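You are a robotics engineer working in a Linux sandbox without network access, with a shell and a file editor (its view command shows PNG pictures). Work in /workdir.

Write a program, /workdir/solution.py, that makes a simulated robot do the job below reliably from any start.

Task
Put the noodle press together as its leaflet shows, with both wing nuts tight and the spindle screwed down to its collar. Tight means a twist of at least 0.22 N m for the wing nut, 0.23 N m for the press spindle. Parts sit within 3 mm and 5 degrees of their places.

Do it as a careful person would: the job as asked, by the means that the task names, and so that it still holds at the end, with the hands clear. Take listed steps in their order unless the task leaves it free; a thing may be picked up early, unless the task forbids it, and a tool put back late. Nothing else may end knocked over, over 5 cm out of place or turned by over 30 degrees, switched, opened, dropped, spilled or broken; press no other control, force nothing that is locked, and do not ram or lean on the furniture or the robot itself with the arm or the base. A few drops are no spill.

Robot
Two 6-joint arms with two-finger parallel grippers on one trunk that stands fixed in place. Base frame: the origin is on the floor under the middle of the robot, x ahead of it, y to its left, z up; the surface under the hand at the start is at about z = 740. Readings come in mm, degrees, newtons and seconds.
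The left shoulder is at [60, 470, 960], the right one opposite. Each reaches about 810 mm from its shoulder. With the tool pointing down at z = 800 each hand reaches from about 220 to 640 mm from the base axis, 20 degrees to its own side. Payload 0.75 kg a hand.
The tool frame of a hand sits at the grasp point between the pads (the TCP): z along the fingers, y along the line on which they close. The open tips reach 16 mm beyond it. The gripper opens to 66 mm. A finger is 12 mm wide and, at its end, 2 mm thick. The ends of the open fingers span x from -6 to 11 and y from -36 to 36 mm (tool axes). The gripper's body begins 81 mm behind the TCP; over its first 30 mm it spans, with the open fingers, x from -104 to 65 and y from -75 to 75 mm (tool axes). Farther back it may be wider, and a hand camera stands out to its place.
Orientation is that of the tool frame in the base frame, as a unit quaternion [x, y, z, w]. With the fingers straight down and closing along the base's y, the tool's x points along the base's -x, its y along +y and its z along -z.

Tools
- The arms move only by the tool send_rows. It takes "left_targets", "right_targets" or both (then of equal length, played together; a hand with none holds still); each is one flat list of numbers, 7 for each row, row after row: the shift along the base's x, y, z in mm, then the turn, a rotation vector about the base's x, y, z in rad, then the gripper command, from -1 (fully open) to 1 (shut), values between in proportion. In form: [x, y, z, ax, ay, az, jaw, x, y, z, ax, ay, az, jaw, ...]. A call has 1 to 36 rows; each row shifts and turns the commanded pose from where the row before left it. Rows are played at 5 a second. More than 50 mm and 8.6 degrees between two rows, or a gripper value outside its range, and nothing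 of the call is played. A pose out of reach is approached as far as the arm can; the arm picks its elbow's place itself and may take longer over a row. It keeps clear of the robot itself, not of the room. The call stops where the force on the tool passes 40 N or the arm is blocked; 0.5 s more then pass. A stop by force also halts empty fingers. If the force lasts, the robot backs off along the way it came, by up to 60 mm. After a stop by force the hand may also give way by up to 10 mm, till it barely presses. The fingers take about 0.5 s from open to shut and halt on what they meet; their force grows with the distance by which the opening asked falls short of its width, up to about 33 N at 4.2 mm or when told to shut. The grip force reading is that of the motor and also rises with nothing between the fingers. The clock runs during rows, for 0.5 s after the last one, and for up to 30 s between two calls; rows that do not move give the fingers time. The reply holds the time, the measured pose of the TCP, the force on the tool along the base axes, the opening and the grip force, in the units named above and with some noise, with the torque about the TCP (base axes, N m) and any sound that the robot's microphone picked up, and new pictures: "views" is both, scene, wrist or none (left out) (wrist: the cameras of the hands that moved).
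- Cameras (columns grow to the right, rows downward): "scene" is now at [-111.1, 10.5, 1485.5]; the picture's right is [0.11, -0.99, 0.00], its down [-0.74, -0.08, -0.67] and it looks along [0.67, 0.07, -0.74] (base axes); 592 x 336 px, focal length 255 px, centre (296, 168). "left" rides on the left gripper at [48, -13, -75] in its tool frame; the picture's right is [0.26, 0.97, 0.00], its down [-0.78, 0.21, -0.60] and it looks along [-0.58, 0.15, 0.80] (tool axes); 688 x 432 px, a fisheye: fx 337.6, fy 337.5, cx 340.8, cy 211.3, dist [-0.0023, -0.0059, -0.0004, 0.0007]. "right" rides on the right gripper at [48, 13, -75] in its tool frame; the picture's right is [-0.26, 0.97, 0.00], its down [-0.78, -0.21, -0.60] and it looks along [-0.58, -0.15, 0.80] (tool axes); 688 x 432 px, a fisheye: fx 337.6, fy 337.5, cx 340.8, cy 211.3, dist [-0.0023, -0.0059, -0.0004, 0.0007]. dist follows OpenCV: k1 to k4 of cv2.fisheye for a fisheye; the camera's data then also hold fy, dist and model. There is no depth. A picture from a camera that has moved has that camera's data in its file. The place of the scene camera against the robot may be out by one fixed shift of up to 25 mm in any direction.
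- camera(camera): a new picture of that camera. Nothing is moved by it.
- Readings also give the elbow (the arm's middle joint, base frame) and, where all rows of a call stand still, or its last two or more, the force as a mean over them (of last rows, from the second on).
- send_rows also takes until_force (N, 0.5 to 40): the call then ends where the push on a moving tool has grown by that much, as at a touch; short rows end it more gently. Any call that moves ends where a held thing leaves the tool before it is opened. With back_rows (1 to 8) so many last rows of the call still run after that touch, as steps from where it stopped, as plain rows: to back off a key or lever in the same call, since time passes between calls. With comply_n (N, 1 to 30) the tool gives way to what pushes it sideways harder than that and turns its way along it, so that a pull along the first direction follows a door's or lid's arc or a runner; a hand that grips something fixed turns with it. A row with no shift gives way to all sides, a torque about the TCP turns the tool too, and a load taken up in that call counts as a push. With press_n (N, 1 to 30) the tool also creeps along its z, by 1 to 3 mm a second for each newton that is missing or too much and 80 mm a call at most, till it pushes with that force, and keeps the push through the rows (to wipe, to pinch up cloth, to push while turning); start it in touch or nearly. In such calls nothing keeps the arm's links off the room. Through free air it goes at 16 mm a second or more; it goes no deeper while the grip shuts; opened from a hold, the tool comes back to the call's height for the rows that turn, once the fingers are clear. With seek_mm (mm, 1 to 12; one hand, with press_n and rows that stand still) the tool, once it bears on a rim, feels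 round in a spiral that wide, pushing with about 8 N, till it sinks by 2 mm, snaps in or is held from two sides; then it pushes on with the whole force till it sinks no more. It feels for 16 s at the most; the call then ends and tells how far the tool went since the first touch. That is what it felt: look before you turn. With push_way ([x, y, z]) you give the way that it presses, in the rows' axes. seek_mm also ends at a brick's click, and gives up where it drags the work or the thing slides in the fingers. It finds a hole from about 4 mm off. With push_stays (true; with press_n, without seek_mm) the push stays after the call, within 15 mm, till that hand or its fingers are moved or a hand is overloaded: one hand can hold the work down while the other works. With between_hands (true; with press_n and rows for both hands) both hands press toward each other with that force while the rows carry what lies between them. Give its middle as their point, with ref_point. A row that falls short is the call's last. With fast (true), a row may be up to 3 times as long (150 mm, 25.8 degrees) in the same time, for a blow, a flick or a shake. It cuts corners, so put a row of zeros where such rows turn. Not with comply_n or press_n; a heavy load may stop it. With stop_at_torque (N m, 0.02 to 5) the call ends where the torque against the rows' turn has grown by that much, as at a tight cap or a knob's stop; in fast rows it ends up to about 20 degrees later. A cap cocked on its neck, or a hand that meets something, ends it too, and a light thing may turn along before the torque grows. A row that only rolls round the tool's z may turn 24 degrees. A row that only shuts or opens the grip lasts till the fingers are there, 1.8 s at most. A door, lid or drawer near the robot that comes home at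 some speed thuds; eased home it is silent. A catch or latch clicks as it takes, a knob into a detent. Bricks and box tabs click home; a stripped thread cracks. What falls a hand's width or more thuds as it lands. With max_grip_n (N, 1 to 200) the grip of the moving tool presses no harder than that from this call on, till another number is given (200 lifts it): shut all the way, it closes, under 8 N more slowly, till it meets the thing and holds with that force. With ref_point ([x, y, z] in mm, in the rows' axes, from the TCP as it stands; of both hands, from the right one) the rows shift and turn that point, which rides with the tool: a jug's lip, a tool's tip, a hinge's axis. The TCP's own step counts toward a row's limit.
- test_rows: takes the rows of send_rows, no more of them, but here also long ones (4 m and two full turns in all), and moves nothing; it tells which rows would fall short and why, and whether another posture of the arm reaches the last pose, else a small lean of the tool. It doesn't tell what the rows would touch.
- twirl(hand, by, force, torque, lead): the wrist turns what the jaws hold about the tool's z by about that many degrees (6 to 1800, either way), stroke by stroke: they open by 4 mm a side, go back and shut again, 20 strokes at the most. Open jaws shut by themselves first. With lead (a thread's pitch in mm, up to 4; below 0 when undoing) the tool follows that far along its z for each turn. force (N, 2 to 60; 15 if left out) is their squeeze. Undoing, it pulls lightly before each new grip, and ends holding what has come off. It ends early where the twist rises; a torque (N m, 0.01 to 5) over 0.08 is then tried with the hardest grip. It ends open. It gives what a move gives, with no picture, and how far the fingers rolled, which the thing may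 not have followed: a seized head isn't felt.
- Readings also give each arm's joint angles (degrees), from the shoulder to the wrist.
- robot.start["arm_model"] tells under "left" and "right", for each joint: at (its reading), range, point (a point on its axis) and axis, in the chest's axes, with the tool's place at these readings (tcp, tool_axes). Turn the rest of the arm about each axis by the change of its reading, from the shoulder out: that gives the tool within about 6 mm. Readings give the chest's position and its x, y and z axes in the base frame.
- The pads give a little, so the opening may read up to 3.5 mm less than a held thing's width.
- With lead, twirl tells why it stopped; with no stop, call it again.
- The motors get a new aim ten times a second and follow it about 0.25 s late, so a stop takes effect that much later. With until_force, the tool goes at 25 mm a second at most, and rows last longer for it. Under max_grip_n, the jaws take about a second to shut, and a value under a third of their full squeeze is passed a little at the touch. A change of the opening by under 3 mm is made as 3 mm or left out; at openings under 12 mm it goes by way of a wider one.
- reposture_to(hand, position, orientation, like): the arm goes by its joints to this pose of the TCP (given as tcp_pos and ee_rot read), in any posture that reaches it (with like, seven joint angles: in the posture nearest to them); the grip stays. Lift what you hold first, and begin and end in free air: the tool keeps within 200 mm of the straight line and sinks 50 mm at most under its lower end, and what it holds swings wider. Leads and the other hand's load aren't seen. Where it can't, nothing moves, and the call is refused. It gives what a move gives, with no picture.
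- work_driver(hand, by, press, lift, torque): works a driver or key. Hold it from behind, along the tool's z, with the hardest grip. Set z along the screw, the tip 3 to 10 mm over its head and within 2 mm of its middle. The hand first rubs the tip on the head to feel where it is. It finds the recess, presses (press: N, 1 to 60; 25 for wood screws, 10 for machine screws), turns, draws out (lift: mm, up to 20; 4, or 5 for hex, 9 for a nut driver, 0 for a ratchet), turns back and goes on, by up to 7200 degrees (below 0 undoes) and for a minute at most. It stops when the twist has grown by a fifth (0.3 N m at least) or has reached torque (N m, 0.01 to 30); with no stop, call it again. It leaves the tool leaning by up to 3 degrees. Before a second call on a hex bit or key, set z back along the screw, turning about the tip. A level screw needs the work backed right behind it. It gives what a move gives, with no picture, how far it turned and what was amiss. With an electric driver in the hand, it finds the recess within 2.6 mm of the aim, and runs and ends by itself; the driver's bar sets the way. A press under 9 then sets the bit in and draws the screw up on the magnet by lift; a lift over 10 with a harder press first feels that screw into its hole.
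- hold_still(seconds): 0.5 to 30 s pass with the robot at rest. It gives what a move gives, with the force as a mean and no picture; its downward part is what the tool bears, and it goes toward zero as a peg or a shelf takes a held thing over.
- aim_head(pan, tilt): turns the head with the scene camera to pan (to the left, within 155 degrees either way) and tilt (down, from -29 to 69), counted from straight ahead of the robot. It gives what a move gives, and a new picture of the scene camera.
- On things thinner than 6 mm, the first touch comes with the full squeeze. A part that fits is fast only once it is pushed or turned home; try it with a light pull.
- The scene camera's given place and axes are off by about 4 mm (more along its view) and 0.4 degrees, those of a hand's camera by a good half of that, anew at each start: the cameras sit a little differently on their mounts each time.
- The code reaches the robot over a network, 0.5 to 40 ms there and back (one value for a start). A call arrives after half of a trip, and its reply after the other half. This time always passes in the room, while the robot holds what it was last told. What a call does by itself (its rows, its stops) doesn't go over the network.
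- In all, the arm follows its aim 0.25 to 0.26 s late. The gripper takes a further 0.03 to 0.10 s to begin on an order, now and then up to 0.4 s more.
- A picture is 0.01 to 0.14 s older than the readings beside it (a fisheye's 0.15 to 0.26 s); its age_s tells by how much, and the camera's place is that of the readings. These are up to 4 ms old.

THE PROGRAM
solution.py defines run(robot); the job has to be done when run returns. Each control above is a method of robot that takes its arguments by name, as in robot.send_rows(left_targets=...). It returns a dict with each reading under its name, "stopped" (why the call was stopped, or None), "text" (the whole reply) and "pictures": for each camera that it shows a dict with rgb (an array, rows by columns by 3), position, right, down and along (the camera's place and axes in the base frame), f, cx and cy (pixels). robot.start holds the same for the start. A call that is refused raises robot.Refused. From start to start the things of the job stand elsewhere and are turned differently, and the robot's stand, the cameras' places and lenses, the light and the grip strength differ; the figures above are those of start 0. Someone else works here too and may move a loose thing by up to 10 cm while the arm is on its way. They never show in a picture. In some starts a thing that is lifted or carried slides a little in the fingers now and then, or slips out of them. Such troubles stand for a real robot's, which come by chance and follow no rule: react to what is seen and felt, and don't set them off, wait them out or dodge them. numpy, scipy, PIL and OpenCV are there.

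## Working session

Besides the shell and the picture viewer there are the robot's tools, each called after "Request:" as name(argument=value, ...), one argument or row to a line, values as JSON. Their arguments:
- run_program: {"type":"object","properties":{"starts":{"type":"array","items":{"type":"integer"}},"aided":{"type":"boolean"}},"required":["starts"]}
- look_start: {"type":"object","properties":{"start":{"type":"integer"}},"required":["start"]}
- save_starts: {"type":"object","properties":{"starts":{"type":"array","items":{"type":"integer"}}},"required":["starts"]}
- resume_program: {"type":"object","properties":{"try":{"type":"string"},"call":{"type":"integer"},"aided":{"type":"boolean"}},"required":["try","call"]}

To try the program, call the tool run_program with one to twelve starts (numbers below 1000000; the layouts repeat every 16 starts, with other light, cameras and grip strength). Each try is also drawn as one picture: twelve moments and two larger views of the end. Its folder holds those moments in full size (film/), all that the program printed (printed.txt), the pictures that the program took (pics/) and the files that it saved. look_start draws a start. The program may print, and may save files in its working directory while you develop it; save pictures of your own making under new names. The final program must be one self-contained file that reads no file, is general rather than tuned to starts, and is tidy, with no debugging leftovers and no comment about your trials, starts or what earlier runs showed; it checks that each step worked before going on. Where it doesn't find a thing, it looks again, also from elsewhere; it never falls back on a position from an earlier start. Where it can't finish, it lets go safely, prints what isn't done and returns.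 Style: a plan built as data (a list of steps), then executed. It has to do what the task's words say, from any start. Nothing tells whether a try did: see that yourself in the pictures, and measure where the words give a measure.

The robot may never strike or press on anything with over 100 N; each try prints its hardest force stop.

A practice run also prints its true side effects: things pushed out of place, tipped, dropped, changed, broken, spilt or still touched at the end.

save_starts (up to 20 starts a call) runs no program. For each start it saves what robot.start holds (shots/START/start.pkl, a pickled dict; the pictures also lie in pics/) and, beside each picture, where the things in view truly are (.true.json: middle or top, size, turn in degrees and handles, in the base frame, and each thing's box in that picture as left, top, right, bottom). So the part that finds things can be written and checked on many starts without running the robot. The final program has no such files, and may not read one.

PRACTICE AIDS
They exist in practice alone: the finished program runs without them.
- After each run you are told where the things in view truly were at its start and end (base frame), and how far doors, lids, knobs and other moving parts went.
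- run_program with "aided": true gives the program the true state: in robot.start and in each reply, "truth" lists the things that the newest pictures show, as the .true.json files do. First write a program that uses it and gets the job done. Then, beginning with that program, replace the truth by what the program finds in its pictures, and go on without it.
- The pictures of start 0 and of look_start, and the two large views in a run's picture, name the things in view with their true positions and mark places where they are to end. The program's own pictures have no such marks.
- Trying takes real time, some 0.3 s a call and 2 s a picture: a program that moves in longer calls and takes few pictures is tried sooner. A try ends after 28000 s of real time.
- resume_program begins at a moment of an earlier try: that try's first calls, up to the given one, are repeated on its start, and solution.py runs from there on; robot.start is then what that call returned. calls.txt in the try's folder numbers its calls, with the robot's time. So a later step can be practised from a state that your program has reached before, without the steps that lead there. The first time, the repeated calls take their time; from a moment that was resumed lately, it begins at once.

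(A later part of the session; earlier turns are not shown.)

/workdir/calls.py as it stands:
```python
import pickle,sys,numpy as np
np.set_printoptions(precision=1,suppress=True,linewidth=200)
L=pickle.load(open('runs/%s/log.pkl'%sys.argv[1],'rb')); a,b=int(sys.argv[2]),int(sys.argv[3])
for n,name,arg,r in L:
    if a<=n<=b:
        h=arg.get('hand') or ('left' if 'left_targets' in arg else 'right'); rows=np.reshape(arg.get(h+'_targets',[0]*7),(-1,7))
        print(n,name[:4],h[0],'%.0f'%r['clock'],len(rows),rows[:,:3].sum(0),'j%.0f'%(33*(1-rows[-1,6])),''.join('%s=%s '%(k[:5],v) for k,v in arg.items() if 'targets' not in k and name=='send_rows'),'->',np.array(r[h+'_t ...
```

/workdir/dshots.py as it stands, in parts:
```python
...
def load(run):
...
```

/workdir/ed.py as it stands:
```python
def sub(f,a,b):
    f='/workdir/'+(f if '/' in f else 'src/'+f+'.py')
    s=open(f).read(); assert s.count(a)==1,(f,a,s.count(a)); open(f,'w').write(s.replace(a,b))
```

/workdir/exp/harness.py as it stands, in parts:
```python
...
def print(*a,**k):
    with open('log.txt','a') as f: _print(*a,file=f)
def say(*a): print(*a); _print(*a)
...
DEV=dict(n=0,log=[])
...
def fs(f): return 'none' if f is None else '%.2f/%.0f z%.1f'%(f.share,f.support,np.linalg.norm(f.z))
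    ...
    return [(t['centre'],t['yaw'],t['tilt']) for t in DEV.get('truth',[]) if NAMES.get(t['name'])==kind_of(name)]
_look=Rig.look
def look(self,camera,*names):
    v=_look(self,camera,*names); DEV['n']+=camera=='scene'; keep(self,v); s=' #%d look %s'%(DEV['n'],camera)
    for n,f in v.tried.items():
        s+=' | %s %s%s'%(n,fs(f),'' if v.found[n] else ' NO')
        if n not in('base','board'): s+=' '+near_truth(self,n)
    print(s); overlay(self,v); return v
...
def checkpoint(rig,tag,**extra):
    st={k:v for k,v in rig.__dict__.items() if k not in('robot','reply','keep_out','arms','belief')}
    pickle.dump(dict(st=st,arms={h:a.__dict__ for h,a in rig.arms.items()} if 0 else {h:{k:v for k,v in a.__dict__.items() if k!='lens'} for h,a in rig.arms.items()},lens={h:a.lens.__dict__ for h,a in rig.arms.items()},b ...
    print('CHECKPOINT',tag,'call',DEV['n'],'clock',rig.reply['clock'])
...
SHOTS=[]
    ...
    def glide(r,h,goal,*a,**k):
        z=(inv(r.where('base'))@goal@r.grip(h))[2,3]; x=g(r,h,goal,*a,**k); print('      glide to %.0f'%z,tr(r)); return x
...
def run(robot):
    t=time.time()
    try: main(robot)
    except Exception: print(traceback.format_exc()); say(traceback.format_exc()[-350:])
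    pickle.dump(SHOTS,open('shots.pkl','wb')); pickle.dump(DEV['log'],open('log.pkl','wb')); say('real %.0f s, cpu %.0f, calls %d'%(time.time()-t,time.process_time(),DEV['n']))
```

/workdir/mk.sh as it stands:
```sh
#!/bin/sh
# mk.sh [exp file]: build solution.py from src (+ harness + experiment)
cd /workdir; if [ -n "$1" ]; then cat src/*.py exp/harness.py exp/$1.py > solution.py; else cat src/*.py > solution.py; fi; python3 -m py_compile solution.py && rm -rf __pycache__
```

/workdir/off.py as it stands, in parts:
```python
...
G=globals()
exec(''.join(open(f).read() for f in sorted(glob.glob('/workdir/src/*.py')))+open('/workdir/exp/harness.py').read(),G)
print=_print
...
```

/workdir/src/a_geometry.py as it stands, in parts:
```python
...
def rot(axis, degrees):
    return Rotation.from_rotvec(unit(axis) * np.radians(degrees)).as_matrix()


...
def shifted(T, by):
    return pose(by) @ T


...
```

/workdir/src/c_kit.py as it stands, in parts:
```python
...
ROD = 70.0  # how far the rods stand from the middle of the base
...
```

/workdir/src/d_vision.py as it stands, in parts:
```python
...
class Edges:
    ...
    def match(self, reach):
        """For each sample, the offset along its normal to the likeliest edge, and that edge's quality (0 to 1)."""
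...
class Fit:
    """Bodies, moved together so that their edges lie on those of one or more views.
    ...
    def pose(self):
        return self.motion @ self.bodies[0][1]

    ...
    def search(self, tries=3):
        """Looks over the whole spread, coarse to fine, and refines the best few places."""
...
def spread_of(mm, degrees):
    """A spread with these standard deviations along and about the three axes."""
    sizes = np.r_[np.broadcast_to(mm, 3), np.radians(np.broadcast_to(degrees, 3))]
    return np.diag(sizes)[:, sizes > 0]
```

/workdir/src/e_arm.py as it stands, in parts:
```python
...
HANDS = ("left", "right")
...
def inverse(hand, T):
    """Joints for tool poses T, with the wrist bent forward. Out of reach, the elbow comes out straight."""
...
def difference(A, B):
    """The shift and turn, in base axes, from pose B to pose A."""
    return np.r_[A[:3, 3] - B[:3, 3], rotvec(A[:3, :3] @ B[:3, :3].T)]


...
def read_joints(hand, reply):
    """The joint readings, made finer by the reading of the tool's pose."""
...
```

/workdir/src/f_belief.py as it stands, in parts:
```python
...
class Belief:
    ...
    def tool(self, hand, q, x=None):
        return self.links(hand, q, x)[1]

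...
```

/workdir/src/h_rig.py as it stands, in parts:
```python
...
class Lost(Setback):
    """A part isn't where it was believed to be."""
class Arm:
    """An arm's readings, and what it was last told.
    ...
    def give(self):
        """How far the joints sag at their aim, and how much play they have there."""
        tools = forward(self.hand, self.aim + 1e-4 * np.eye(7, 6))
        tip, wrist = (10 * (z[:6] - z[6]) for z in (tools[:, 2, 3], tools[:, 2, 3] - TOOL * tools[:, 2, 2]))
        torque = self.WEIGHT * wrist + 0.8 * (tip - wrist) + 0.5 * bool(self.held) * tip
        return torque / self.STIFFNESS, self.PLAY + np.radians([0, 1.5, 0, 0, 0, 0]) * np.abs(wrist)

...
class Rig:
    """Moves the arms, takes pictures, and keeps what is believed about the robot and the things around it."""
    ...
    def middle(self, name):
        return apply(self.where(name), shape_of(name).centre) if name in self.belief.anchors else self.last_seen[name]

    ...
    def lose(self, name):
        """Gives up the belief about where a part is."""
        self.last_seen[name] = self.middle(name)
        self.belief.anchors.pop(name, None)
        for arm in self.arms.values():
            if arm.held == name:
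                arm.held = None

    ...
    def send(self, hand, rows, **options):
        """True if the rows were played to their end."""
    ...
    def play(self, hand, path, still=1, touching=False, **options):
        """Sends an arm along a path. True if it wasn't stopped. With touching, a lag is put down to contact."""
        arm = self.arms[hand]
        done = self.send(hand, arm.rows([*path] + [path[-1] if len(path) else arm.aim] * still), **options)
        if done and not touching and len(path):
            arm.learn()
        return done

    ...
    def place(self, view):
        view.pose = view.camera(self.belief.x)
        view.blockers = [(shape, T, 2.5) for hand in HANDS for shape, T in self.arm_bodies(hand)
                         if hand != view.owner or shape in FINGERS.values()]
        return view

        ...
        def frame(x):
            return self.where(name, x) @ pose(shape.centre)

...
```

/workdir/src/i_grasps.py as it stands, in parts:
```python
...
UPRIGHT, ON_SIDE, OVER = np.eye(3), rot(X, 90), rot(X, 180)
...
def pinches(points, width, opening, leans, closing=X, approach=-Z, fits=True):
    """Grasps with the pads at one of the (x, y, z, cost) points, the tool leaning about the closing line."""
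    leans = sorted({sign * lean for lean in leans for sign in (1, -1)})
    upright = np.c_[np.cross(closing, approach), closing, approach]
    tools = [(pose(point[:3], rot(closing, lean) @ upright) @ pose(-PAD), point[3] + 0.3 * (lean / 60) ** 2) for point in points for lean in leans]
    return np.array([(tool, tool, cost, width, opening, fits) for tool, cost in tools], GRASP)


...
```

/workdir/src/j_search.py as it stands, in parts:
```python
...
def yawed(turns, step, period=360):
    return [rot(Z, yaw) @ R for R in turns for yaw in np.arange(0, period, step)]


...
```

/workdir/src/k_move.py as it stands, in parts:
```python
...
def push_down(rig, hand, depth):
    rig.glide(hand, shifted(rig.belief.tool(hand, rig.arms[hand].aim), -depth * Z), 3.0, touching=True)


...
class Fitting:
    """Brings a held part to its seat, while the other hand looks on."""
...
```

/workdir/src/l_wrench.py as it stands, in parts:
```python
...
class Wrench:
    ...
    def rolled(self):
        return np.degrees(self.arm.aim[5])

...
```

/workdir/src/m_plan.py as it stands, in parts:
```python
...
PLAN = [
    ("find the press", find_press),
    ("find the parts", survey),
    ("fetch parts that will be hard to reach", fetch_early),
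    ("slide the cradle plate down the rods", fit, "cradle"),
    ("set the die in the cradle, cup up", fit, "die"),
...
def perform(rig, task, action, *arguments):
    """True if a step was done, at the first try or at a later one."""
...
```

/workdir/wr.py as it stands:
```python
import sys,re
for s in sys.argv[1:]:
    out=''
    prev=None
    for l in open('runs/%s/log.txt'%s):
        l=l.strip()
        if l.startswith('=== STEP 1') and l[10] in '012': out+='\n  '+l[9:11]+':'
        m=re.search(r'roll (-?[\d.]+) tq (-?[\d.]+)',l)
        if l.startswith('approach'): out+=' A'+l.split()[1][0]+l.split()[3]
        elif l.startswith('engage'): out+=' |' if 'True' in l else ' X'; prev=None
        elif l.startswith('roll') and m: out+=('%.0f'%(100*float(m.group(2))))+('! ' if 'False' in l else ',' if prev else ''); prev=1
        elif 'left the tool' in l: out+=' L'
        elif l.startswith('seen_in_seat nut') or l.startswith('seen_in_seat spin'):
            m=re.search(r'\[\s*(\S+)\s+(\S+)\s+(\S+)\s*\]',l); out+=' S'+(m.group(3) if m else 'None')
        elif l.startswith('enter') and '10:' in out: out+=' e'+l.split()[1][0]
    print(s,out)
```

```bash
cd /workdir && python3 calls.py 040_start61 503 511 | cut -c1-200; python3 wr.py 040_start32 040_start52 040_start55 040_start61 | cut -c1-260; awk '/#611 send/{p=1} /#647 send/{p=0} p' runs/040_start61/log.txt | cut -c1-120 | head -30
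```

```text
503 send r 1544 5 [  5.7   0.5 -29. ] j52  -> [ 339.9 -343.7  780. ] F [-3  0  4] w 52.0 
504 send r 1545 1 [0.  0.  0.1] j52 views=wrist  -> [ 339.9 -343.7  780. ] F [-2  0  4] w 52.0 
505 send r 1547 10 [-1.4  0.6 -5.7] j52  -> [ 337.4 -342.7  774.5] F [-3  1  4] w 52.0 
506 send r 1549 7 [ -0.6   2.7 -19.6] j52  -> [ 338.5 -343.1  755.4] F [-2 -2  4] w 52.0 
507 send r 1551 7 [ -0.3   0.2 -10.4] j52  -> [ 339.2 -343.   750.5] F [-14 -14  31] w 52.5 
508 send r 1557 3 [0. 0. 0.] j0 max_g=6  -> [ 335.3 -340.   750.6] F [-17 -12  33] w 42.1 
509 send r 1558 3 [0. 0. 0.] j0 max_g=12  -> [ 335.  -338.9  750.7] F [-1  0  1] w 39.8 stopped in row 2 (right hand): the force on the to
510 send r 1560 6 [-1.3  1.1 32.3] j0  -> [ 335.5 -338.9  780.7] F [ 3  0 -6] w 39.3 
511 send r 1566 27 [202.6 137.  146.5] j0  -> [ 534.6 -205.7  921.2] F [-6 -2  1] w 39.3 
040_start32 
  10: eT S-1.2 Al4 |14 |11 |16 |11 |14 |8 |13 |11 |13 |13 |14 X S-8.4 Al4 |-10! 14,28,32,19,34,40,42,45,50,49,46,54, S-9.1
  11: eT S-1.7 Ar14 |14 |16 |13 |13 |14 |13 |10 |14 |10 |10 |15 |16 |-11! -3,-0,35,44,43,21,-5,10, S-9.3 Ar14 |-8! 12,15,30,40,59, S-9.1
  12: eT S-0. Al14 |11 |14 |17 |15 X S-2.9 Al14 |14 |14 |12 |17 X S-6.1 Al14 |14 |17 |16 |-0! 37,53, L S-8.1
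040_start52 
  10: eT S-0.9 Al0 |12 |13 |11 |13 |14 |10 |14 |9 |11 |11 |10 |-10! 11,31,33,31,33,37,35,43,45,42,46,47,52, S-8.7
  11: eT S-0.8 Ar8 |12 |10 |11 |12 |8 |13 |14 |14 |16 |9 |11 |11 |-6! 31,26,36,34,42,38,43,43,45,48,48,51, L S-8.4
  12: eT S0.4 Al10 |15 |15 |13 |14 |15 |14 |14 |13 |16 |13 X S-7.4 Al10 |10 |1! 39,49,47,51,58, L S-7.6
040_start55 
  10: eT S-1.2 Al16 |17 |7 |20 |10 |11 |8 X S-4.9 Al16 |13 |9 |6 |12 |11 |13 |-8! 13,45,42,50, S-8.5
  11: eT S-1.2 Ar14 |9 |14 |11 |9 |13 |11 |12 |10 |9 |9 |13 |-2! 18,32,32,35,40,44,43,47,49, S-8.9
  12: eT S-0.1 Ar24 |9 |9 |9 |15 |14 |16 |16 |14 X S-5.5 Ar24 |-3! 16,3,8,10,8,7,11,11, S-6.1 Ar24 |4 |10 |-5! 10,4,9,9,13,11,7,8, S-7.8 Ar24 |13 |14 |3! 32,43,48,49,49,50,48,46,84, L S-9.5
040_start61 
  10: eT S-0.7 Al6 |13 |13 |13 |12 |13 |11 |11 |13 |10 |11 |10 |6 |-6! 5,22,37,53, L S-8.6
  11: L eT S-1.4 Al22 |14 |10 |10 |13 |17 |15 |17 |6 |10 |8 |15 |14 |-5! 36,29,16,15,10,10,13,17, S-8.1 Al22 |40 |22 |-5! 40,41,38,40,41,43,34,38,43,38,38,40,35,35,38,39,29,31,31,28,33,31,23,17, S-8.7 Al22 |-3! 13,8,13,7,11,12,10,16, S-8.7 Al22 |-11! 17,17,18,
  12: eT S-0.3 Al16 |14 |15 |15 |16 |14 |7 |12 |13 |13 |10 |16 |6! 41,52, L S-8.5
 #611 send_rows STOPPED stopped in row 17 (left hand): the torque grew by the amount asked; the commanded pose is now th
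      roll False roll -10.9 tq -0.05 w26 tool [-20.6 -11.2  -6.1] F[-3.  3. -0.]
      roll True roll -10.4 tq 0.36 w26 tool [-19.5 -11.6  -5.3] F[-19.  14.  -3.]
      roll True roll -8.7 tq 0.29 w25 tool [-19.  -13.1  -4.8] F[-23.  15.  -5.]
      roll True roll -7.2 tq 0.16 w25 tool [-15.6 -17.6  -1.5] F[-6. -2. -0.]
      roll True roll -5.9 tq 0.15 w25 tool [-15.7 -17.6  -1.7] F[-8.  1.  1.]
      roll True roll -4.7 tq 0.10 w25 tool [-13.8 -17.6   3.3] F[-10.   5.  -1.]
      roll True roll -3.1 tq 0.10 w25 tool [-13.7 -18.5   2.4] F[-7.  2.  0.]
      roll True roll -2.0 tq 0.13 w25 tool [-14.4 -17.8   3.1] F[-12.   7.  -4.]
      roll True roll -0.9 tq 0.17 w25 tool [-13.7 -18.4   3.3] F[-1. -6.  2.]
 #625 look left | base 0.74/142 z0.8 | board 0.73/33 z0.8
    seen_in_seat nut right [ 0.2 -0.2 -8.1] [-0.6 -0.4 94.7] at[508  20 957] t0 err[ 1.   0.4 -0.9] y-84 t0 
 #629 look left | base 0.56/94 z1.3 | nut right 0.49/79 z0.9 at[508  20 957] t0 err[ 1.   0.1 -1. ] y-84 t0
    settle 5.6|2 7.2|-4 0.5|-0
    approach left tilt 22 roll -140.2 tq 0.05 w34 tool [-7.1  8.5 27.5] F[ 1. -3.  3.] 
    engage True roll -140.0 tq 0.02 w26 tool [-0.2 -0.5  2.1] F[-4.  2. -2.] 
      roll True roll 124.4 tq 0.40 w27 tool [-21.9 -15.1   5.6] F[-13.   6.   3.]
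    engage True roll -125.0 tq 0.12 w26 tool [-4.7 -3.9  6. ] F[ 2. -5.  8.] 
      roll True roll 124.9 tq 0.22 w24 tool [-6.9  0.8  3.9] F[-5.  6.  8.]
    engage True roll -125.0 tq 0.08 w26 tool [ 0.1 -0.9  0.3] F[-4.  2. -1.] 
```

```bash
cd /workdir && cat > t5.py <<'E'
import re,glob,numpy as np
for r in sorted(glob.glob('runs/039_*')+glob.glob('runs/040_*')):
    step=None; D={}
    for l in open(r+'/log.txt'):
        m=re.match(r'=== STEP (\d+)',l)
        if m: step=int(m.group(1))
        m=re.search(r'approach (\w+) tilt (\d+)',l)
        if m: D.setdefault(step,dict(e=[],r=[],s=[],x=[],t=m.group(1)[0]+m.group(2)))
        m=re.search(r'(engage True|engage False|roll True roll 12|roll False).*tool \[(.*?)\]',l)
        if m: D[step][{'engage True':'e','engage False':'x','roll True roll 12':'r','roll False':'s'}[m.group(1)]].append([float(x) for x in m.group(2).split()])
    for k,d in D.items():
        e,rr=np.array(d['e']),np.array(d['r'])
        print(r[9:],k,d['t'],'engage z %.1f±%.1f lat %.1f | end z %.1f±%.1f lat %.1f | stops'%(e[:,2].mean(),e[:,2].std(),np.hypot(*e[:,:2].T).mean(),rr[:,2].mean(),rr[:,2].std(),np.hypot(*rr[:,:2].T).mean()),' '.join('%.0f/%.0f'%(np.hypot(*s[:2]),s[2]) for s in d['s']),'| X',' '.join('%.0f/%.0f'%(np.hypot(*s[:2]),s[2]) for s in d['x']))
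E
python3 t5.py
```

```text
start35 10 l6 engage z -5.0±1.4 lat 1.6 | end z -4.5±1.6 lat 1.1 | stops 2/-8 | X 
start35 11 r2 engage z -0.5±1.6 lat 1.4 | end z 0.4±2.3 lat 2.0 | stops 3/1 | X 
start35 12 r14 engage z -4.2±3.7 lat 1.8 | end z -2.1±2.0 lat 1.5 | stops 1/-2 | X 
start38 10 l22 engage z 0.0±3.7 lat 2.4 | end z 3.7±2.7 lat 3.0 | stops 3/6 | X 
start38 11 r8 engage z -5.3±1.7 lat 1.4 | end z -3.0±2.2 lat 2.4 | stops 3/-6 | X 
start38 12 r18 engage z -6.0±2.4 lat 1.1 | end z -5.1±2.3 lat 1.7 | stops 3/-7 | X 
start40 10 r6 engage z -5.2±1.8 lat 1.6 | end z -4.6±1.5 lat 1.5 | stops 3/-2 | X 1/-9
start40 11 r0 engage z -3.8±1.9 lat 1.9 | end z -3.1±1.9 lat 2.5 | stops 3/-5 | X 
start40 12 r2 engage z -0.1±1.0 lat 1.1 | end z -1.3±0.9 lat 0.6 | stops 2/1 | X 
start44 10 l4 engage z 1.3±1.8 lat 1.7 | end z 3.3±2.2 lat 2.1 | stops 3/8 | X 
start44 11 r2 engage z -1.3±1.7 lat 1.7 | end z -0.9±1.2 lat 1.6 | stops 2/0 | X 
start44 12 r14 engage z -3.2±3.5 lat 1.5 | end z -1.6±2.7 lat 1.8 | stops 2/-7 | X 2/-10
start47 10 l0 engage z -1.5±1.1 lat 1.3 | end z -1.4±1.6 lat 2.7 | stops 3/-2 | X 
start47 11 r8 engage z -4.7±2.0 lat 1.8 | end z -2.2±1.8 lat 1.8 | stops 3/-1 | X 
start47 12 l8 engage z 1.3±2.1 lat 2.5 | end z 1.6±2.1 lat 1.7 | stops 2/1 | X 
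start32 10 l4 engage z -5.6±2.1 lat 1.1 | end z -5.0±2.3 lat 1.4 | stops 2/2 | X 2/-9
start32 11 r14 engage z -5.2±2.4 lat 1.8 | end z -3.3±1.9 lat 2.2 | stops 8/-8 4/-0 | X 
start32 12 l14 engage z -1.9±2.9 lat 1.5 | end z -0.2±3.1 lat 1.8 | stops 2/-2 | X 3/-9 1/-9
start52 10 l0 engage z -1.4±1.2 lat 1.2 | end z -1.2±1.7 lat 1.6 | stops 2/1 | X 
start52 11 r8 engage z -6.2±1.9 lat 1.9 | end z -4.3±1.6 lat 2.4 | stops 4/-4 | X 
start52 12 l10 engage z -3.9±3.5 lat 1.5 | end z -2.0±2.1 lat 1.8 | stops 1/-3 | X 1/-10
start55 10 l16 engage z -4.5±3.0 lat 1.3 | end z -0.7±1.9 lat 3.4 | stops 3/-1 | X 3/-11
start55 11 r14 engage z -5.3±2.2 lat 2.0 | end z -1.6±2.2 lat 2.0 | stops 3/-2 | X 
start55 12 r24 engage z -0.4±4.1 lat 1.8 | end z -0.7±3.5 lat 3.0 | stops 1/6 1/6 2/3 | X 1/-9
start61 10 l6 engage z -4.8±1.9 lat 2.2 | end z -1.7±1.1 lat 2.4 | stops 4/-6 | X 
start61 11 l22 engage z 0.0±3.1 lat 2.2 | end z 3.1±2.8 lat 11.3 | stops 23/-6 30/5 3/2 4/7 4/0 3/-0 | X 
start61 12 l16 engage z -5.4±1.8 lat 1.9 | end z -2.4±1.9 lat 1.5 | stops 0/-3 | X 
```

```bash
cd /workdir && cat > t6.py <<'E'
from dshots import *
import sys
start0=pickle.load(open('shots/0/start.pkl','rb'))
ALL={}
for r in sorted(glob.glob('runs/039_*')+glob.glob('runs/040_*')):
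    try: L=pickle.load(open(r+'/log.pkl','rb')); c=pickle.load(open(r+'/cp_01.pkl','rb'))
    except Exception: continue
    for h in HANDS:
        arm=Arm(h,start0); arm.__dict__.update(c['arms'][h]); asked=arm.asked; q0=arm.q; D=[]; cmd0=inverse(h,asked); s=arm.side.copy()
        for n,nm,a,rep in L:
            if n<=c['n'] or h+'_targets' not in a: continue
            if rep['stopped']: break
            rows=np.reshape(a[h+'_targets'],(-1,7)); C=[cmd0]
            for row in rows:
                asked=pose(asked[:3,3]+row[:3],Rotation.from_rotvec(row[3:6]).as_matrix()@asked[:3,:3]); C.append(inverse(h,asked))
            C=np.array(C); q=read_joints(h,rep); arm.aim=q; sag,play=arm.give()
            D.append(dict(n=n,C=C,q=q,q0=q0,sag=sag,play=play,w=rep[h+'_gripper_width'],jaw=rows[-1,6],F=rep[h+'_contact_force'])); q0=q; cmd0=C[-1]
        ALL[r[9:],h]=D
        if len(D)<60: continue
        out=[]
        for j in range(6):
            X=[];y=[]
            for d in D:
                dc=np.diff(d['C'][:,j]); k=np.flatnonzero(np.abs(dc)>1e-3)
                if not len(k) or abs(d['q'][j]-d['q0'][j])<0.004: continue
                e=d['C'][-1,j]-d['q'][j]-d['sag'][j]
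                if abs(e)>0.04: continue
                X.append([np.sign(dc[k[-1]])*d['play'][j],0.01]); y.append(e)
            b=np.linalg.lstsq(np.array(X),np.array(y),rcond=None)[0]; res=np.array(y)-np.array(X)@b
            out.append('%.2f(%+.2f ±%.2f)'%(b[0],np.degrees(b[1]*0.01),np.degrees(1.48*np.median(np.abs(res)))))
        print(r[9:],h[0],len(D),' '.join(out))
pickle.dump(ALL,open('/tmp/play.pkl','wb'))
E
python3 t6.py
```

```text
start32 l 70 1.23(+0.04 ±0.10) 1.00(-0.27 ±0.23) 0.81(-0.22 ±0.38) 0.20(+0.18 ±0.30) 2.47(+0.37 ±0.28) 0.95(-0.21 ±0.28)
start32 r 258 1.19(-0.09 ±0.18) 0.74(-0.28 ±0.24) 0.61(+0.02 ±0.33) -0.63(-0.17 ±0.40) 1.34(+0.43 ±0.37) 1.27(+0.54 ±0.38)
start35 l 268 1.12(+0.04 ±0.14) 0.90(-0.18 ±0.38) 0.70(-0.23 ±0.56) 0.19(+0.09 ±0.41) 1.23(+0.31 ±0.34) 0.79(-0.21 ±0.40)
start35 r 163 0.89(+0.01 ±0.14) 0.77(-0.03 ±0.29) 0.98(-0.48 ±0.48) 0.02(-0.04 ±0.33) 2.06(+0.44 ±0.39) 0.60(+0.56 ±0.46)
start38 l 177 1.16(+0.08 ±0.08) 0.79(-0.30 ±0.31) 0.69(-0.08 ±0.46) 0.15(+0.17 ±0.40) 4.04(+0.20 ±0.32) 0.72(-0.32 ±0.40)
start38 r 337 1.02(+0.02 ±0.31) 0.81(-0.21 ±0.44) 0.68(-0.14 ±0.66) 0.77(+0.02 ±0.99) 1.53(+0.27 ±0.54) 1.00(-0.02 ±0.71)
start40 l 192 0.96(+0.04 ±0.11) 0.79(-0.27 ±0.35) 0.64(-0.15 ±0.41) 0.04(+0.17 ±0.43) 2.57(+0.23 ±0.35) 0.73(-0.48 ±0.54)
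start40 r 269 0.77(-0.00 ±0.09) 0.84(-0.03 ±0.27) 0.83(-0.22 ±0.34) 0.40(+0.00 ±0.32) 2.19(+0.29 ±0.35) 1.00(+0.26 ±0.54)
start44 l 106 1.06(-0.01 ±0.13) 1.01(-0.34 ±0.17) 0.59(-0.18 ±0.46) 0.52(+0.09 ±0.35) 0.62(+0.26 ±0.27) 0.78(-0.28 ±0.31)
start44 r 259 0.56(+0.46 ±0.41) 0.78(-0.27 ±0.75) 0.61(-0.76 ±0.85) -1.17(-0.19 ±1.27) 1.85(+0.58 ±0.84) 0.33(+0.09 ±1.01)
start47 l 209 0.76(-0.04 ±0.12) 0.92(-0.23 ±0.21) 0.82(-0.25 ±0.38) 0.40(+0.05 ±0.30) 1.51(+0.30 ±0.29) 0.62(-0.15 ±0.30)
start47 r 234 0.96(+0.12 ±0.18) 0.90(+0.06 ±0.31) 0.68(-0.19 ±0.57) 0.67(+0.16 ±0.59) 2.43(+0.21 ±0.49) 0.90(+0.26 ±0.55)
start32 l 280 1.26(+0.07 ±0.11) 0.89(-0.18 ±0.29) 0.83(-0.11 ±0.38) 0.43(+0.04 ±0.32) 1.08(+0.18 ±0.31) 0.92(-0.12 ±0.30)
start32 r 251 1.08(-0.00 ±0.11) 0.81(+0.03 ±0.39) 0.63(-0.33 ±0.51) -0.27(+0.10 ±0.40) -0.25(+0.28 ±0.48) 0.84(+0.17 ±0.70)
start50 l 334 0.92(+0.03 ±0.10) 0.83(-0.12 ±0.20) 0.76(-0.11 ±0.37) 0.21(+0.03 ±0.37) 2.01(+0.25 ±0.23) 0.88(-0.11 ±0.28)
start50 r 142 0.80(-0.03 ±0.12) 0.77(-0.05 ±0.27) 0.70(-0.42 ±0.33) -0.17(-0.25 ±0.38) 3.03(+0.46 ±0.35) 1.18(+0.52 ±0.50)
start52 l 284 1.14(+0.02 ±0.14) 0.91(-0.20 ±0.31) 0.83(-0.24 ±0.48) 0.36(+0.06 ±0.28) 1.42(+0.32 ±0.36) 0.63(-0.06 ±0.24)
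start52 r 262 1.07(-0.00 ±0.15) 0.74(-0.04 ±0.44) 0.92(-0.22 ±0.61) -0.18(+0.26 ±0.48) 1.04(+0.37 ±0.41) 0.70(+0.12 ±0.48)
start55 l 273 0.89(+0.03 ±0.11) 0.91(-0.12 ±0.42) 0.70(-0.37 ±0.47) -0.03(+0.14 ±0.33) 2.06(+0.28 ±0.34) 0.57(-0.41 ±0.48)
start55 r 283 0.75(+0.07 ±0.16) 0.91(-0.08 ±0.40) 0.49(-0.09 ±0.52) 1.11(-0.11 ±0.77) 0.37(+0.16 ±0.58) 1.01(-0.17 ±0.58)
start61 l 289 1.13(-0.00 ±0.09) 0.97(-0.06 ±0.32) 0.57(-0.20 ±0.46) 0.00(+0.03 ±0.44) 0.17(+0.16 ±0.39) 0.82(-0.27 ±0.37)
start61 r 150 1.05(+0.00 ±0.10) 0.81(-0.02 ±0.29) 0.89(-0.51 ±0.39) -0.54(-0.04 ±0.59) 3.38(+0.43 ±0.41) 0.80(+0.47 ±0.78)
```

```bash
cd /workdir && cat > e3.py <<'E'
from ed import sub
sub('h_rig','PLAY = np.radians([0.29, 0.08, 0.45, 0.18, 0.05, 0.40])','PLAY = np.radians([0.29, 0.07, 0.37, 0.13, 0.06, 0.37])')
sub('h_rig','np.radians([0, 1.5, 0, 0, 0, 0])','np.radians([0, 1.33, 0, 0, 0, 0])')
sub('h_rig','view.owner, view.found, view.tried = camera, {}, {}','view.owner, view.found = camera, {}')
sub('h_rig','''            view.tried[name] = fit
''','')
sub('h_rig','''Gives the fit, or None if it didn't show."""''','''True if it showed."""''')
sub('h_rig','''frame(x), measure)
        self.place(view)
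        return view.found''','''frame(x), measure) is not None
        self.place(view)
        return view.found''')
sub('k_move','return bool(view.found[name])','return view.found[name]')
sub('k_move','''def push_down(rig, hand, depth):
    rig.glide(hand, shifted(rig.belief.tool(hand, rig.arms[hand].aim), -depth * Z), 3.0, touching=True)
''','''def push_down(rig, hand, depth):
    """Sends a hand further down in steps, but no further once it bears on something."""
    steps, bearing = int(np.ceil(depth / 5)), rig.reply[hand + "_contact_force"][2] + 8
    for _ in range(steps):
        if rig.reply[hand + "_contact_force"][2] < bearing:
            rig.glide(hand, shifted(rig.belief.tool(hand, rig.arms[hand].aim), -depth / steps * Z), 3.0, touching=True)
''')
sub('k_move','''    rises = [(rise, 7) for rise in np.arange(0, how.entry + 10, 20)]
    if name == "piston":  # in between, the barrel's rim would pass for its top
        rises = [(0, 2.5), (50, 7), (70, 7)]
''','''    rises, blur = np.arange(0, how.entry + 10, 20), 7
    if name == "piston":  # part of the way down, the barrel's rim would pass for its top
        rises, blur = np.r_[0, 42:80:7], 2.5
    spread = spread_of((0.8, 0.8, blur), (2, 2, 0.5 if len(turned) == 1 else 10))
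''')
sub('k_move','''spread_of((0.8, 0.8, blur), (2, 2, 0.5 if len(turned) == 1 else 10)), others)
                    for rise, blur in rises for spin in turned), key=merit)''','''spread, others) for rise in rises for spin in turned), key=merit)''')
sub('j_search','''"cradle": yawed([UPRIGHT], 10, 180), "bar"''','''"cradle": yawed([UPRIGHT, rot(Y, 90)], 10, 180), "bar"''')
sub('i_grasps','''6.7, 26, range(0, 51, 5))],
                   turns=2, entry=135, elevations=(10, 30), slack=0.3, falls=(0, 100), span=ROD, sink=2.5),''','''6.7, 26, range(0, 51, 5)),
                           *(pinches([(24, y, 7, abs(y) / 100) for y in (-30, 0, 30)], 14, 32, range(0, 56, 5), closing, -X, False)
                             for closing in (Z, -Z))],
                   turns=2, entry=135, elevations=(10, 30), slack=0.3, falls=(0, 100), span=ROD, topples=[rot(Y, 45)], sink=2.5),''')
sub('l_wrench','grip=12.5, depth=2.5,','grip=12.5, depth=5,')
sub('l_wrench','grip=75, depth=19,','grip=75, depth=20.5,')
sub('l_wrench','back=30, wings=0','back=33, wings=0')
sub('l_wrench','back=50, wings=1','back=52, wings=1')
sub('l_wrench','''        self.running = []  # the twist at the end of each free stroke
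''','''        self.running = []  # the twist at the end of each free stroke
        self.overshoot = 0.0  # how much deeper than asked the pins come to rest
''')
sub('l_wrench','''self.tool(self.rolled()), 12.0, touching=True):''','''self.tool(self.rolled(), self.overshoot), 12.0, touching=True):''')
sub('l_wrench','''        return arm.width < self.pins + 4 and np.linalg.norm(difference(rig.tool(self.hand), self.tool(self.rolled()))[:3]) < 9
''','''        off = difference(rig.tool(self.hand), self.tool(self.rolled()))[:3]
        self.overshoot = np.clip(self.overshoot - 0.5 * off[2], -4, 7)
        return arm.width < self.pins + 4 and np.hypot(*off[:2]) < 8 and off[2] < 9
''')
E
python3 e3.py && cat src/f_belief.py | sed -n '/def observe/,$p' && python3 - <<'E'
s=open('/workdir/exp/harness.py').read()
s=s.replace("""_look=Rig.look
""","""_search=Fit.search
def search(self,*a,**k):
    f=_search(self,*a,**k); DEV['fit']=fs(f); return f
Fit.search=search
_see=Rig.see
def see(self,view,name):
    r=_see(self,view,name); view.__dict__.setdefault('tried',{})[name]=DEV['fit']; return r
Rig.see=see
_look=Rig.look
""").replace("(n,fs(f),'' if","(n,f,'' if").replace("say('real %.0f s, cpu %.0f, calls %d'%(time.time()-t,time.process_time(),DEV['n']))","import resource; say('real %.0f s, cpu %.0f, calls %d, %d MB'%(time.time()-t,time.process_time(),DEV['n'],resource.getrusage(0).ru_maxrss/1000))")
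open('/workdir/exp/harness.py','w').write(s)
E
cat off.py; sed -n 1,12p src/a_geometry.py
```

```text
    def observe(self, function, measure):
        """Takes in a camera's measurement of the pose function(x) of a frame, as seen from that camera.

        measure(spread) gives a Fit in that frame, or None. Apparent size tells little about depth.
        """
        H = self.slopes(function)
        depth = np.r_[0.008 * inv(function(self.x))[:3, 3], 0, 0, 0]
        prior = H @ self.P @ H.T + np.diag(np.r_[[0.12] * 3, np.radians([0.08] * 3)] ** 2) + np.outer(depth, depth)
        fit = measure(np.linalg.cholesky(prior))
        if fit is not None:
            gain = self.P @ H.T @ np.linalg.inv(prior)
            self.x = self.x + gain @ fit.spread @ fit.z
            self.P = self.P - gain @ (prior - fit.covariance()) @ gain.T
            self.P = (self.P + self.P.T) / 2
        return fit
"""offline helper: load src + harness, restore a checkpoint without a robot"""
import glob,pickle,os
G=globals()
exec(''.join(open(f).read() for f in sorted(glob.glob('/workdir/src/*.py')))+open('/workdir/exp/harness.py').read(),G)
print=_print
class Fake:
    Refused=RuntimeError
    def __init__(s): s.start=pickle.load(open('/workdir/shots/0/start.pkl','rb'))
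def load(path):
    c=pickle.load(open('/workdir/runs/'+path,'rb')); rig=Rig(Fake()); rig.__dict__.update(c['st'])
    for h,d in c['arms'].items(): rig.arms[h].__dict__.update(d); rig.arms[h].lens.__dict__.update(c['lens'][h])
    rig.belief.__dict__.update(c['belief']); rig.keep_out=keep_out_zones(rig.where('board')); return rig
from contextlib import suppress
from itertools import islice

import cv2
import numpy as np
from scipy.spatial import ConvexHull, cKDTree
from scipy.spatial.transform import Rotation

# ------------------------------------------------------------------ geometry
# Lengths are in mm. A pose is a 4 x 4 matrix.
X, Y, Z = np.eye(3)
```

```bash
cd /workdir && cat > exp/drop.py <<'E'
TRIES=4
_play=Rig.play
def play(self,hand,path,still=1,touching=False,**o):
    arm=self.arms[hand]
    if DEV.get('drop') and arm.held and len(path)>6:
        DEV['drop']=False; DEV['dropped'].add(arm.held); k=int(DEV['rng'].integers(2,len(path)-1)); name=arm.held; path=list(path)
        rows=arm.rows(path[:k]); arm.opening=min(arm.width+16,66); rest=path[k:k+3]; rows+=arm.rows(rest+[rest[-1]]*4)
        arm.held=None; self.send(hand,rows); arm.held=name
        print('    DROP',name,k,len(path),self.middle(name).round()); self.lose(name); raise Lost('dropped')
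    return _play(self,hand,path,still,touching,**o)
Rig.play=play
_hover=Fitting.hover
def hover(self):
    DEV['drop']=self.name not in DEV['dropped']
    try: _hover(self)
    finally: DEV['drop']=False
Fitting.hover=hover
screw=fit
NEEDS={4:[3],5:[4],6:[5],7:[3],8:[3],9:[7,8],10:[9],11:[9],12:[9]}
def drops(rig,first=0,dropped=()):
    DEV['dropped']=set(dropped); DEV['rng']=np.random.default_rng(int(time.time()*1000)%100000); bad=set()
    for k in range(first,13):
        if any(j in bad for j in NEEDS.get(k,[])): bad.add(k); continue
        task,action,*a=PLAN[k]; action=fit if k>=10 else globals()[action.__name__]; c0=rig.reply['clock']
        def act(rig,*a):
            try: action(rig,*a)
            except Setback as e:
                (print if str(e)=='dropped' else say)(' [%d #%d %s]'%(k,DEV['n'],e))
                if str(e)=='dropped': checkpoint(rig,'d%02d'%k)
                raise
        print('=== STEP',k,task); ok=perform(rig,task,act,*a); print('=== END',k,ok,'%.0f s'%(rig.reply['clock']-c0))
        pickle.dump(SHOTS,open('shots.pkl','wb'))
        if ok: checkpoint(rig,'%02d'%(k+1))
        else: say('FAILED',k); bad.add(k); perform(rig,'clear',stand_clear)
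    perform(rig,'clear',stand_clear)
def main(robot): drops(Rig(robot))
E
./mk.sh drop; rm -rf runs/038_*/film runs/038_*/ov*.jpg
```

```text
(no output)
```

Request:
run_program(
  starts=[57,50,49,53,59,62],
  aided=true,
)

```text
start 57: the program ran to its end; ended at 3427 s after 1014 calls; force stops 0; side effects: press piston was dropped, not set down; press cradle was dropped, not set down; press spindle was dropped, not set down; press barrel was dropped, not set down; press die was dropped, not set down; picture: runs/041_start57/film.png
truly, at the start (base frame, mm): cradle plate middle [342.0, 190.0, 759.0], turned -90.0 degrees; noodle die middle [572.0, -161.0, 764.0], turned -166.0 degrees; press barrel middle [572.0, 195.0, 789.0], turned -90.0 degrees; piston middle [495.0, 200.0, 781.0], turned 9.0 degrees; spacer sleeve middle [527.0, -257.0, 807.0], turned -90.0 degrees; spacer sleeve middle [527.0, -307.0, 807.0], turned -90.0 degrees; cross bar middle [432.0, 190.0, 760.0], turned -90.0 degrees; wing nut middle [298.0, 60.0, 761.0], turned -7.0 degrees; wing nut middle [363.0, -236.0, 761.0], turned 85.0 degrees; press spindle middle [527.0, -365.0, 803.0], turned 0.0 degrees; press base middle [457.0, -60.0, 857.0], turned -90.0 degrees; noodle press board middle [457.0, -60.0, 746.0], turned -90.0 degrees; drying stand middle [527.0, -315.0, 775.0], turned -90.0 degrees; staff t-shirt middle [624.0, 473.0, 784.0], its own corners (two of the hem, then the upper outer ends) [[530.0, 464.0, 744.0], [634.0, 492.0, 742.0], [543.0, 343.0, 752.0], [554.0, 532.0, 741.0]], the middle of its top edge [735.0, 440.0, 745.0], 12% lying open; noodle press leaflet middle [769.0, -66.0, 873.0], turned -94.0 degrees
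truly, at the end (base frame, mm): cradle plate middle [458.0, -60.0, 834.0], turned -90.0 degrees; noodle die middle [458.0, -60.0, 845.0], turned 147.0 degrees; press barrel middle [458.0, -59.0, 881.0], turned 146.0 degrees; piston middle [650.0, -210.0, 760.0], turned -2.0 degrees; spacer sleeve middle [458.0, 10.0, 886.0], turned -1.0 degrees; spacer sleeve middle [458.0, -130.0, 886.0], turned -145.0 degrees; cross bar middle [457.0, -59.0, 939.0], turned -90.0 degrees; wing nut middle [457.0, 10.0, 965.0], turned 73.0 degrees; wing nut middle [457.0, -130.0, 965.0], turned -46.0 degrees; press spindle middle [512.0, -319.0, 783.0], turned -46.0 degrees; drying stand middle [525.0, -316.0, 775.0], turned -89.0 degrees; staff t-shirt middle [624.0, 473.0, 784.0], its own corners (two of the hem, then the upper outer ends) [[530.0, 464.0, 744.0], [634.0, 492.0, 742.0], [543.0, 343.0, 752.0], [554.0, 532.0, 741.0]], the middle of its top edge [735.0, 440.0, 745.0], 12% lying open; folded staff t-shirt middle [457.0, 731.0, 769.0], turned -89.0 degrees; folded staff t-shirt middle [451.0, 725.0, 750.0], turned -91.0 degrees
 [6 #334 the piston is nowhere to be seen]
 [6 #381 there is no way to take the piston]
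 [6 #394 there is no way to take the piston]
FAILED 6
 [9 #581 the bar has slipped out of the fingers]
 [11 #779 the nut right has slipped out of the fingers]
 [12 #872 the spindle is nowhere to be seen]
 [12 #943 the spindle is nowhere to be seen]
 [12 #1013 the spindle is nowhere to be seen]
FAILED 12
real 3665 s, cpu 508, calls 1014, 439 MB

start 50: the program ran to its end; ended at 1775 s after 494 calls; force stops 0; side effects: none; picture: runs/041_start50/film.png
truly, at the start (base frame, mm): cradle plate middle [342.0, 290.0, 759.0], turned -90.0 degrees; noodle die middle [578.0, 184.0, 764.0], turned 144.0 degrees; press barrel middle [572.0, 295.0, 789.0], turned -90.0 degrees; piston middle [512.0, 365.0, 781.0], turned -90.0 degrees; spacer sleeve middle [527.0, -157.0, 807.0], turned -90.0 degrees; spacer sleeve middle [527.0, -207.0, 807.0], turned -90.0 degrees; cross bar middle [432.0, 290.0, 760.0], turned -90.0 degrees; wing nut middle [589.0, -24.0, 760.0], turned -71.0 degrees; wing nut middle [292.0, -44.0, 760.0], turned 84.0 degrees; press spindle middle [527.0, -265.0, 803.0], turned 0.0 degrees; press base middle [457.0, 40.0, 857.0], turned -90.0 degrees; noodle press board middle [457.0, 40.0, 746.0], turned -90.0 degrees; drying stand middle [527.0, -215.0, 775.0], turned -90.0 degrees
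truly, at the end (base frame, mm): cradle plate middle [457.0, 39.0, 834.0], turned 90.0 degrees; noodle die middle [463.0, 37.0, 851.0], turned 135.0 degrees; press barrel middle [572.0, 295.0, 789.0], turned -90.0 degrees; piston middle [512.0, 365.0, 781.0], turned -90.0 degrees; spacer sleeve middle [578.0, 47.0, 762.0], turned -110.0 degrees; spacer sleeve middle [458.0, -30.0, 886.0], turned -112.0 degrees; cross bar middle [432.0, 290.0, 760.0], turned -90.0 degrees; wing nut middle [589.0, -24.0, 760.0], turned -71.0 degrees; wing nut middle [292.0, -44.0, 760.0], turned 84.0 degrees; press spindle middle [527.0, -265.0, 803.0], turned 0.0 degrees; drying stand middle [527.0, -215.0, 775.0], turned -90.0 degrees; staff t-shirt middle [624.0, 572.0, 784.0], its own corners (two of the hem, then the upper outer ends) [[530.0, 564.0, 744.0], [635.0, 591.0, 742.0], [544.0, 443.0, 752.0], [554.0, 632.0, 741.0]], the middle of its top edge [735.0, 540.0, 745.0], 12% lying open
 [3 #38 the cradle is not where it was]
 [4 #203 the die is nowhere to be seen]
 [4 #276 the die is nowhere to be seen]
 [4 #350 the die is nowhere to be seen]
FAILED 4
 [7 #411 there is no way to take the sleeve left]
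 [7 #418 there is no way to take the sleeve left]
 [7 #426 there is no way to take the sleeve left]
FAILED 7
real 1893 s, cpu 313, calls 494, 1689 MB

start 49: the program ran to its end; ended at 2435 s after 798 calls; force stops 0; side effects: press cradle was dropped, not set down; press spindle was dropped, not set down; press die was dropped, not set down; press piston was dropped, not set down; press barrel was dropped, not set down; press yoke was dropped, not set down; picture: runs/041_start49/film.png
truly, at the start (base frame, mm): cradle plate middle [242.0, 340.0, 759.0], turned -90.0 degrees; noodle die middle [419.0, 301.0, 764.0], turned 91.0 degrees; press barrel middle [332.0, 516.0, 765.0], turned -6.0 degrees; piston middle [467.0, 412.0, 781.0], turned 126.0 degrees; spacer sleeve middle [427.0, -107.0, 807.0], turned -90.0 degrees; spacer sleeve middle [427.0, -157.0, 807.0], turned -90.0 degrees; cross bar middle [332.0, 340.0, 760.0], turned -90.0 degrees; wing nut middle [240.0, -21.0, 761.0], turned 90.0 degrees; wing nut middle [329.0, -55.0, 761.0], turned 120.0 degrees; press spindle middle [427.0, -215.0, 803.0], turned 0.0 degrees; press base middle [357.0, 90.0, 857.0], turned -90.0 degrees; noodle press board middle [357.0, 90.0, 746.0], turned -90.0 degrees; drying stand middle [427.0, -165.0, 775.0], turned -90.0 degrees; noodle press leaflet middle [653.0, 194.0, 873.0], turned -88.0 degrees; staff t-shirt middle [524.0, 622.0, 784.0], its own corners (two of the hem, then the upper outer ends) [[430.0, 614.0, 744.0], [535.0, 641.0, 742.0], [444.0, 493.0, 752.0], [454.0, 682.0, 741.0]], the middle of its top edge [635.0, 590.0, 745.0], 12% lying open
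truly, at the end (base frame, mm): cradle plate middle [356.0, 91.0, 834.0], turned 90.0 degrees; noodle die middle [357.0, 91.0, 845.0], turned 126.0 degrees; press barrel middle [357.0, 92.0, 881.0], turned -84.0 degrees; piston middle [356.0, 92.0, 872.0], turned -26.0 degrees; spacer sleeve middle [357.0, 160.0, 886.0], turned -105.0 degrees; spacer sleeve middle [357.0, 21.0, 886.0], turned 164.0 degrees; cross bar middle [356.0, 91.0, 939.0], turned -90.0 degrees; wing nut middle [357.0, 160.0, 965.0], turned -28.0 degrees; wing nut middle [357.0, 20.0, 965.0], turned -31.0 degrees; press spindle middle [356.0, 91.0, 960.0], turned -75.0 degrees; drying stand middle [422.0, -167.0, 775.0], turned -89.0 degrees; staff t-shirt middle [524.0, 622.0, 784.0], its own corners (two of the hem, then the upper outer ends) [[430.0, 614.0, 744.0], [535.0, 641.0, 742.0], [444.0, 493.0, 752.0], [454.0, 682.0, 741.0]], the middle of its top edge [635.0, 590.0, 745.0], 12% lying open; press base middle [357.0, 90.0, 857.0], turned -90.0 degrees
 [3 #71 the cradle has slipped out of the fingers]
 [9 #503 the bar has slipped out of the fingers]
real 2797 s, cpu 383, calls 798, 659 MB

start 53: the program ran to its end; ended at 343 s after 102 calls; force stops 0; side effects: none; picture: runs/041_start53/film.png
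truly, at the start (base frame, mm): cradle plate middle [292.0, 140.0, 759.0], turned -90.0 degrees; noodle die middle [467.0, 70.0, 764.0], turned -90.0 degrees; press barrel middle [526.0, 224.0, 789.0], turned 179.0 degrees; piston middle [430.0, 303.0, 769.0], turned -20.0 degrees; spacer sleeve middle [477.0, -307.0, 807.0], turned -90.0 degrees; spacer sleeve middle [477.0, -357.0, 807.0], turned -90.0 degrees; cross bar middle [362.0, 159.0, 760.0], turned -95.0 degrees; wing nut middle [228.0, -178.0, 750.0], turned 0.0 degrees; wing nut middle [374.0, -344.0, 761.0], turned -167.0 degrees; press spindle middle [477.0, -415.0, 803.0], turned 0.0 degrees; drying stand middle [477.0, -365.0, 775.0], turned -90.0 degrees; press base middle [407.0, -110.0, 857.0], turned -90.0 degrees; noodle press board middle [407.0, -110.0, 746.0], turned -90.0 degrees; noodle press leaflet middle [721.0, -92.0, 873.0], turned -89.0 degrees
truly, at the end (base frame, mm): cradle plate middle [401.0, -32.0, 779.0], turned -99.0 degrees; noodle die middle [467.0, 70.0, 764.0], turned -90.0 degrees; press barrel middle [526.0, 224.0, 789.0], turned 179.0 degrees; piston middle [430.0, 303.0, 769.0], turned -20.0 degrees; spacer sleeve middle [477.0, -307.0, 807.0], turned -90.0 degrees; spacer sleeve middle [477.0, -357.0, 807.0], turned -90.0 degrees; cross bar middle [362.0, 159.0, 760.0], turned -95.0 degrees; wing nut middle [228.0, -178.0, 750.0], turned 0.0 degrees; wing nut middle [377.0, -344.0, 760.0], turned -167.0 degrees; press spindle middle [477.0, -415.0, 803.0], turned 0.0 degrees; drying stand middle [477.0, -365.0, 775.0], turned -90.0 degrees; staff t-shirt middle [574.0, 422.0, 784.0], its own corners (two of the hem, then the upper outer ends) [[480.0, 414.0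, 744.0], [584.0, 441.0, 742.0], [493.0, 293.0, 752.0], [504.0, 482.0, 741.0]], the middle of its top edge [685.0, 390.0, 745.0], 12% lying open; folded staff t-shirt middle [407.0, 681.0, 769.0], turned -89.0 degrees; folded staff t-shirt middle [402.0, 675.0, 750.0], turned -91.0 degrees; press base middle [407.0, -110.0, 857.0], turned -90.0 degrees
 [3 #73 the cradle is not where it was]
 [3 #86 the cradle is not where it was]
 [3 #100 the cradle is not where it was]
FAILED 3
real 601 s, cpu 133, calls 102, 306 MB

start 59: the program ran to its end; ended at 1565 s after 467 calls; force stops 0; side effects: none; picture: runs/041_start59/film.png
truly, at the start (base frame, mm): cradle plate middle [323.0, 373.0, 759.0], turned 95.0 degrees; noodle die middle [304.0, 92.0, 764.0], turned -161.0 degrees; press barrel middle [568.0, 408.0, 789.0], turned -42.0 degrees; piston middle [397.0, 515.0, 760.0], turned -176.0 degrees; spacer sleeve middle [527.0, -107.0, 807.0], turned -90.0 degrees; spacer sleeve middle [527.0, -157.0, 807.0], turned -90.0 degrees; cross bar middle [432.0, 340.0, 760.0], turned -90.0 degrees; wing nut middle [427.0, -45.0, 761.0], turned 176.0 degrees; wing nut middle [281.0, -47.0, 750.0], turned 60.0 degrees; press spindle middle [527.0, -215.0, 803.0], turned 0.0 degrees; press base middle [457.0, 90.0, 857.0], turned -90.0 degrees; noodle press board middle [457.0, 90.0, 746.0], turned -90.0 degrees; drying stand middle [527.0, -165.0, 775.0], turned -90.0 degrees; staff t-shirt middle [624.0, 623.0, 784.0], its own corners (two of the hem, then the upper outer ends) [[530.0, 614.0, 744.0], [634.0, 642.0, 742.0], [543.0, 493.0, 752.0], [554.0, 682.0, 741.0]], the middle of its top edge [735.0, 590.0, 745.0], 12% lying open
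truly, at the end (base frame, mm): cradle plate middle [456.0, 90.0, 834.0], turned -90.0 degrees; noodle die middle [456.0, 90.0, 845.0], turned 22.0 degrees; press barrel middle [456.0, 91.0, 881.0], turned 133.0 degrees; piston middle [644.0, 124.0, 764.0], turned -178.0 degrees; spacer sleeve middle [468.0, 137.0, 886.0], turned -64.0 degrees; spacer sleeve middle [458.0, 19.0, 886.0], turned -51.0 degrees; cross bar middle [432.0, 340.0, 760.0], turned -90.0 degrees; wing nut middle [424.0, -45.0, 760.0], turned 176.0 degrees; wing nut middle [281.0, -47.0, 750.0], turned 60.0 degrees; press spindle middle [527.0, -216.0, 803.0], turned 0.0 degrees; drying stand middle [527.0, -166.0, 775.0], turned -90.0 degrees
 [6 #291 there is no way to take the piston]
 [6 #305 there is no way to take the piston]
 [6 #319 there is no way to take the piston]
FAILED 6
 [7 #359 there is no way to take the sleeve left]
 [7 #367 there is no way to take the sleeve left]
 [7 #375 there is no way to take the sleeve left]
FAILED 7
real 1749 s, cpu 290, calls 467, 949 MB

start 62: the program ran to its end; ended at 346 s after 101 calls; force stops 0; side effects: none; picture: runs/041_start62/film.png
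truly, at the start (base frame, mm): cradle plate middle [385.0, 322.0, 759.0], turned -85.0 degrees; noodle die middle [326.0, 77.0, 760.0], turned -18.0 degrees; press barrel middle [531.0, 398.0, 777.0], turned -179.0 degrees; piston middle [622.0, 334.0, 781.0], turned 162.0 degrees; spacer sleeve middle [577.0, -207.0, 807.0], turned -90.0 degrees; spacer sleeve middle [577.0, -257.0, 807.0], turned -90.0 degrees; cross bar middle [554.0, 266.0, 760.0], turned 81.0 degrees; wing nut middle [460.0, -389.0, 750.0], turned 97.0 degrees; wing nut middle [399.0, -45.0, 761.0], turned -86.0 degrees; press spindle middle [577.0, -315.0, 803.0], turned 0.0 degrees; press base middle [507.0, -10.0, 857.0], turned -90.0 degrees; noodle press board middle [507.0, -10.0, 746.0], turned -90.0 degrees; drying stand middle [577.0, -265.0, 775.0], turned -90.0 degrees
truly, at the end (base frame, mm): cradle plate middle [505.0, -10.0, 950.0], turned 89.0 degrees; noodle die middle [325.0, 77.0, 760.0], turned -17.0 degrees; press barrel middle [531.0, 398.0, 777.0], turned -179.0 degrees; piston middle [622.0, 334.0, 781.0], turned 162.0 degrees; spacer sleeve middle [577.0, -207.0, 807.0], turned -90.0 degrees; spacer sleeve middle [577.0, -257.0, 807.0], turned -90.0 degrees; cross bar middle [554.0, 266.0, 760.0], turned 81.0 degrees; wing nut middle [460.0, -389.0, 750.0], turned 97.0 degrees; wing nut middle [399.0, -42.0, 760.0], turned -86.0 degrees; press spindle middle [577.0, -315.0, 803.0], turned 0.0 degrees; press base middle [504.0, -11.0, 857.0], turned -91.0 degrees; noodle press board middle [507.0, -10.0, 746.0], turned -90.0 degrees; drying stand middle [577.0, -265.0, 775.0], turned -90.0 degrees; noodle press leaflet middle [822.0, -72.0, 873.0], turned -81.0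 degrees
 [3 #101 the cradle has slipped out of the fingers]
FAILED 3
real 685 s, cpu 135, calls 101, 309 MB
```

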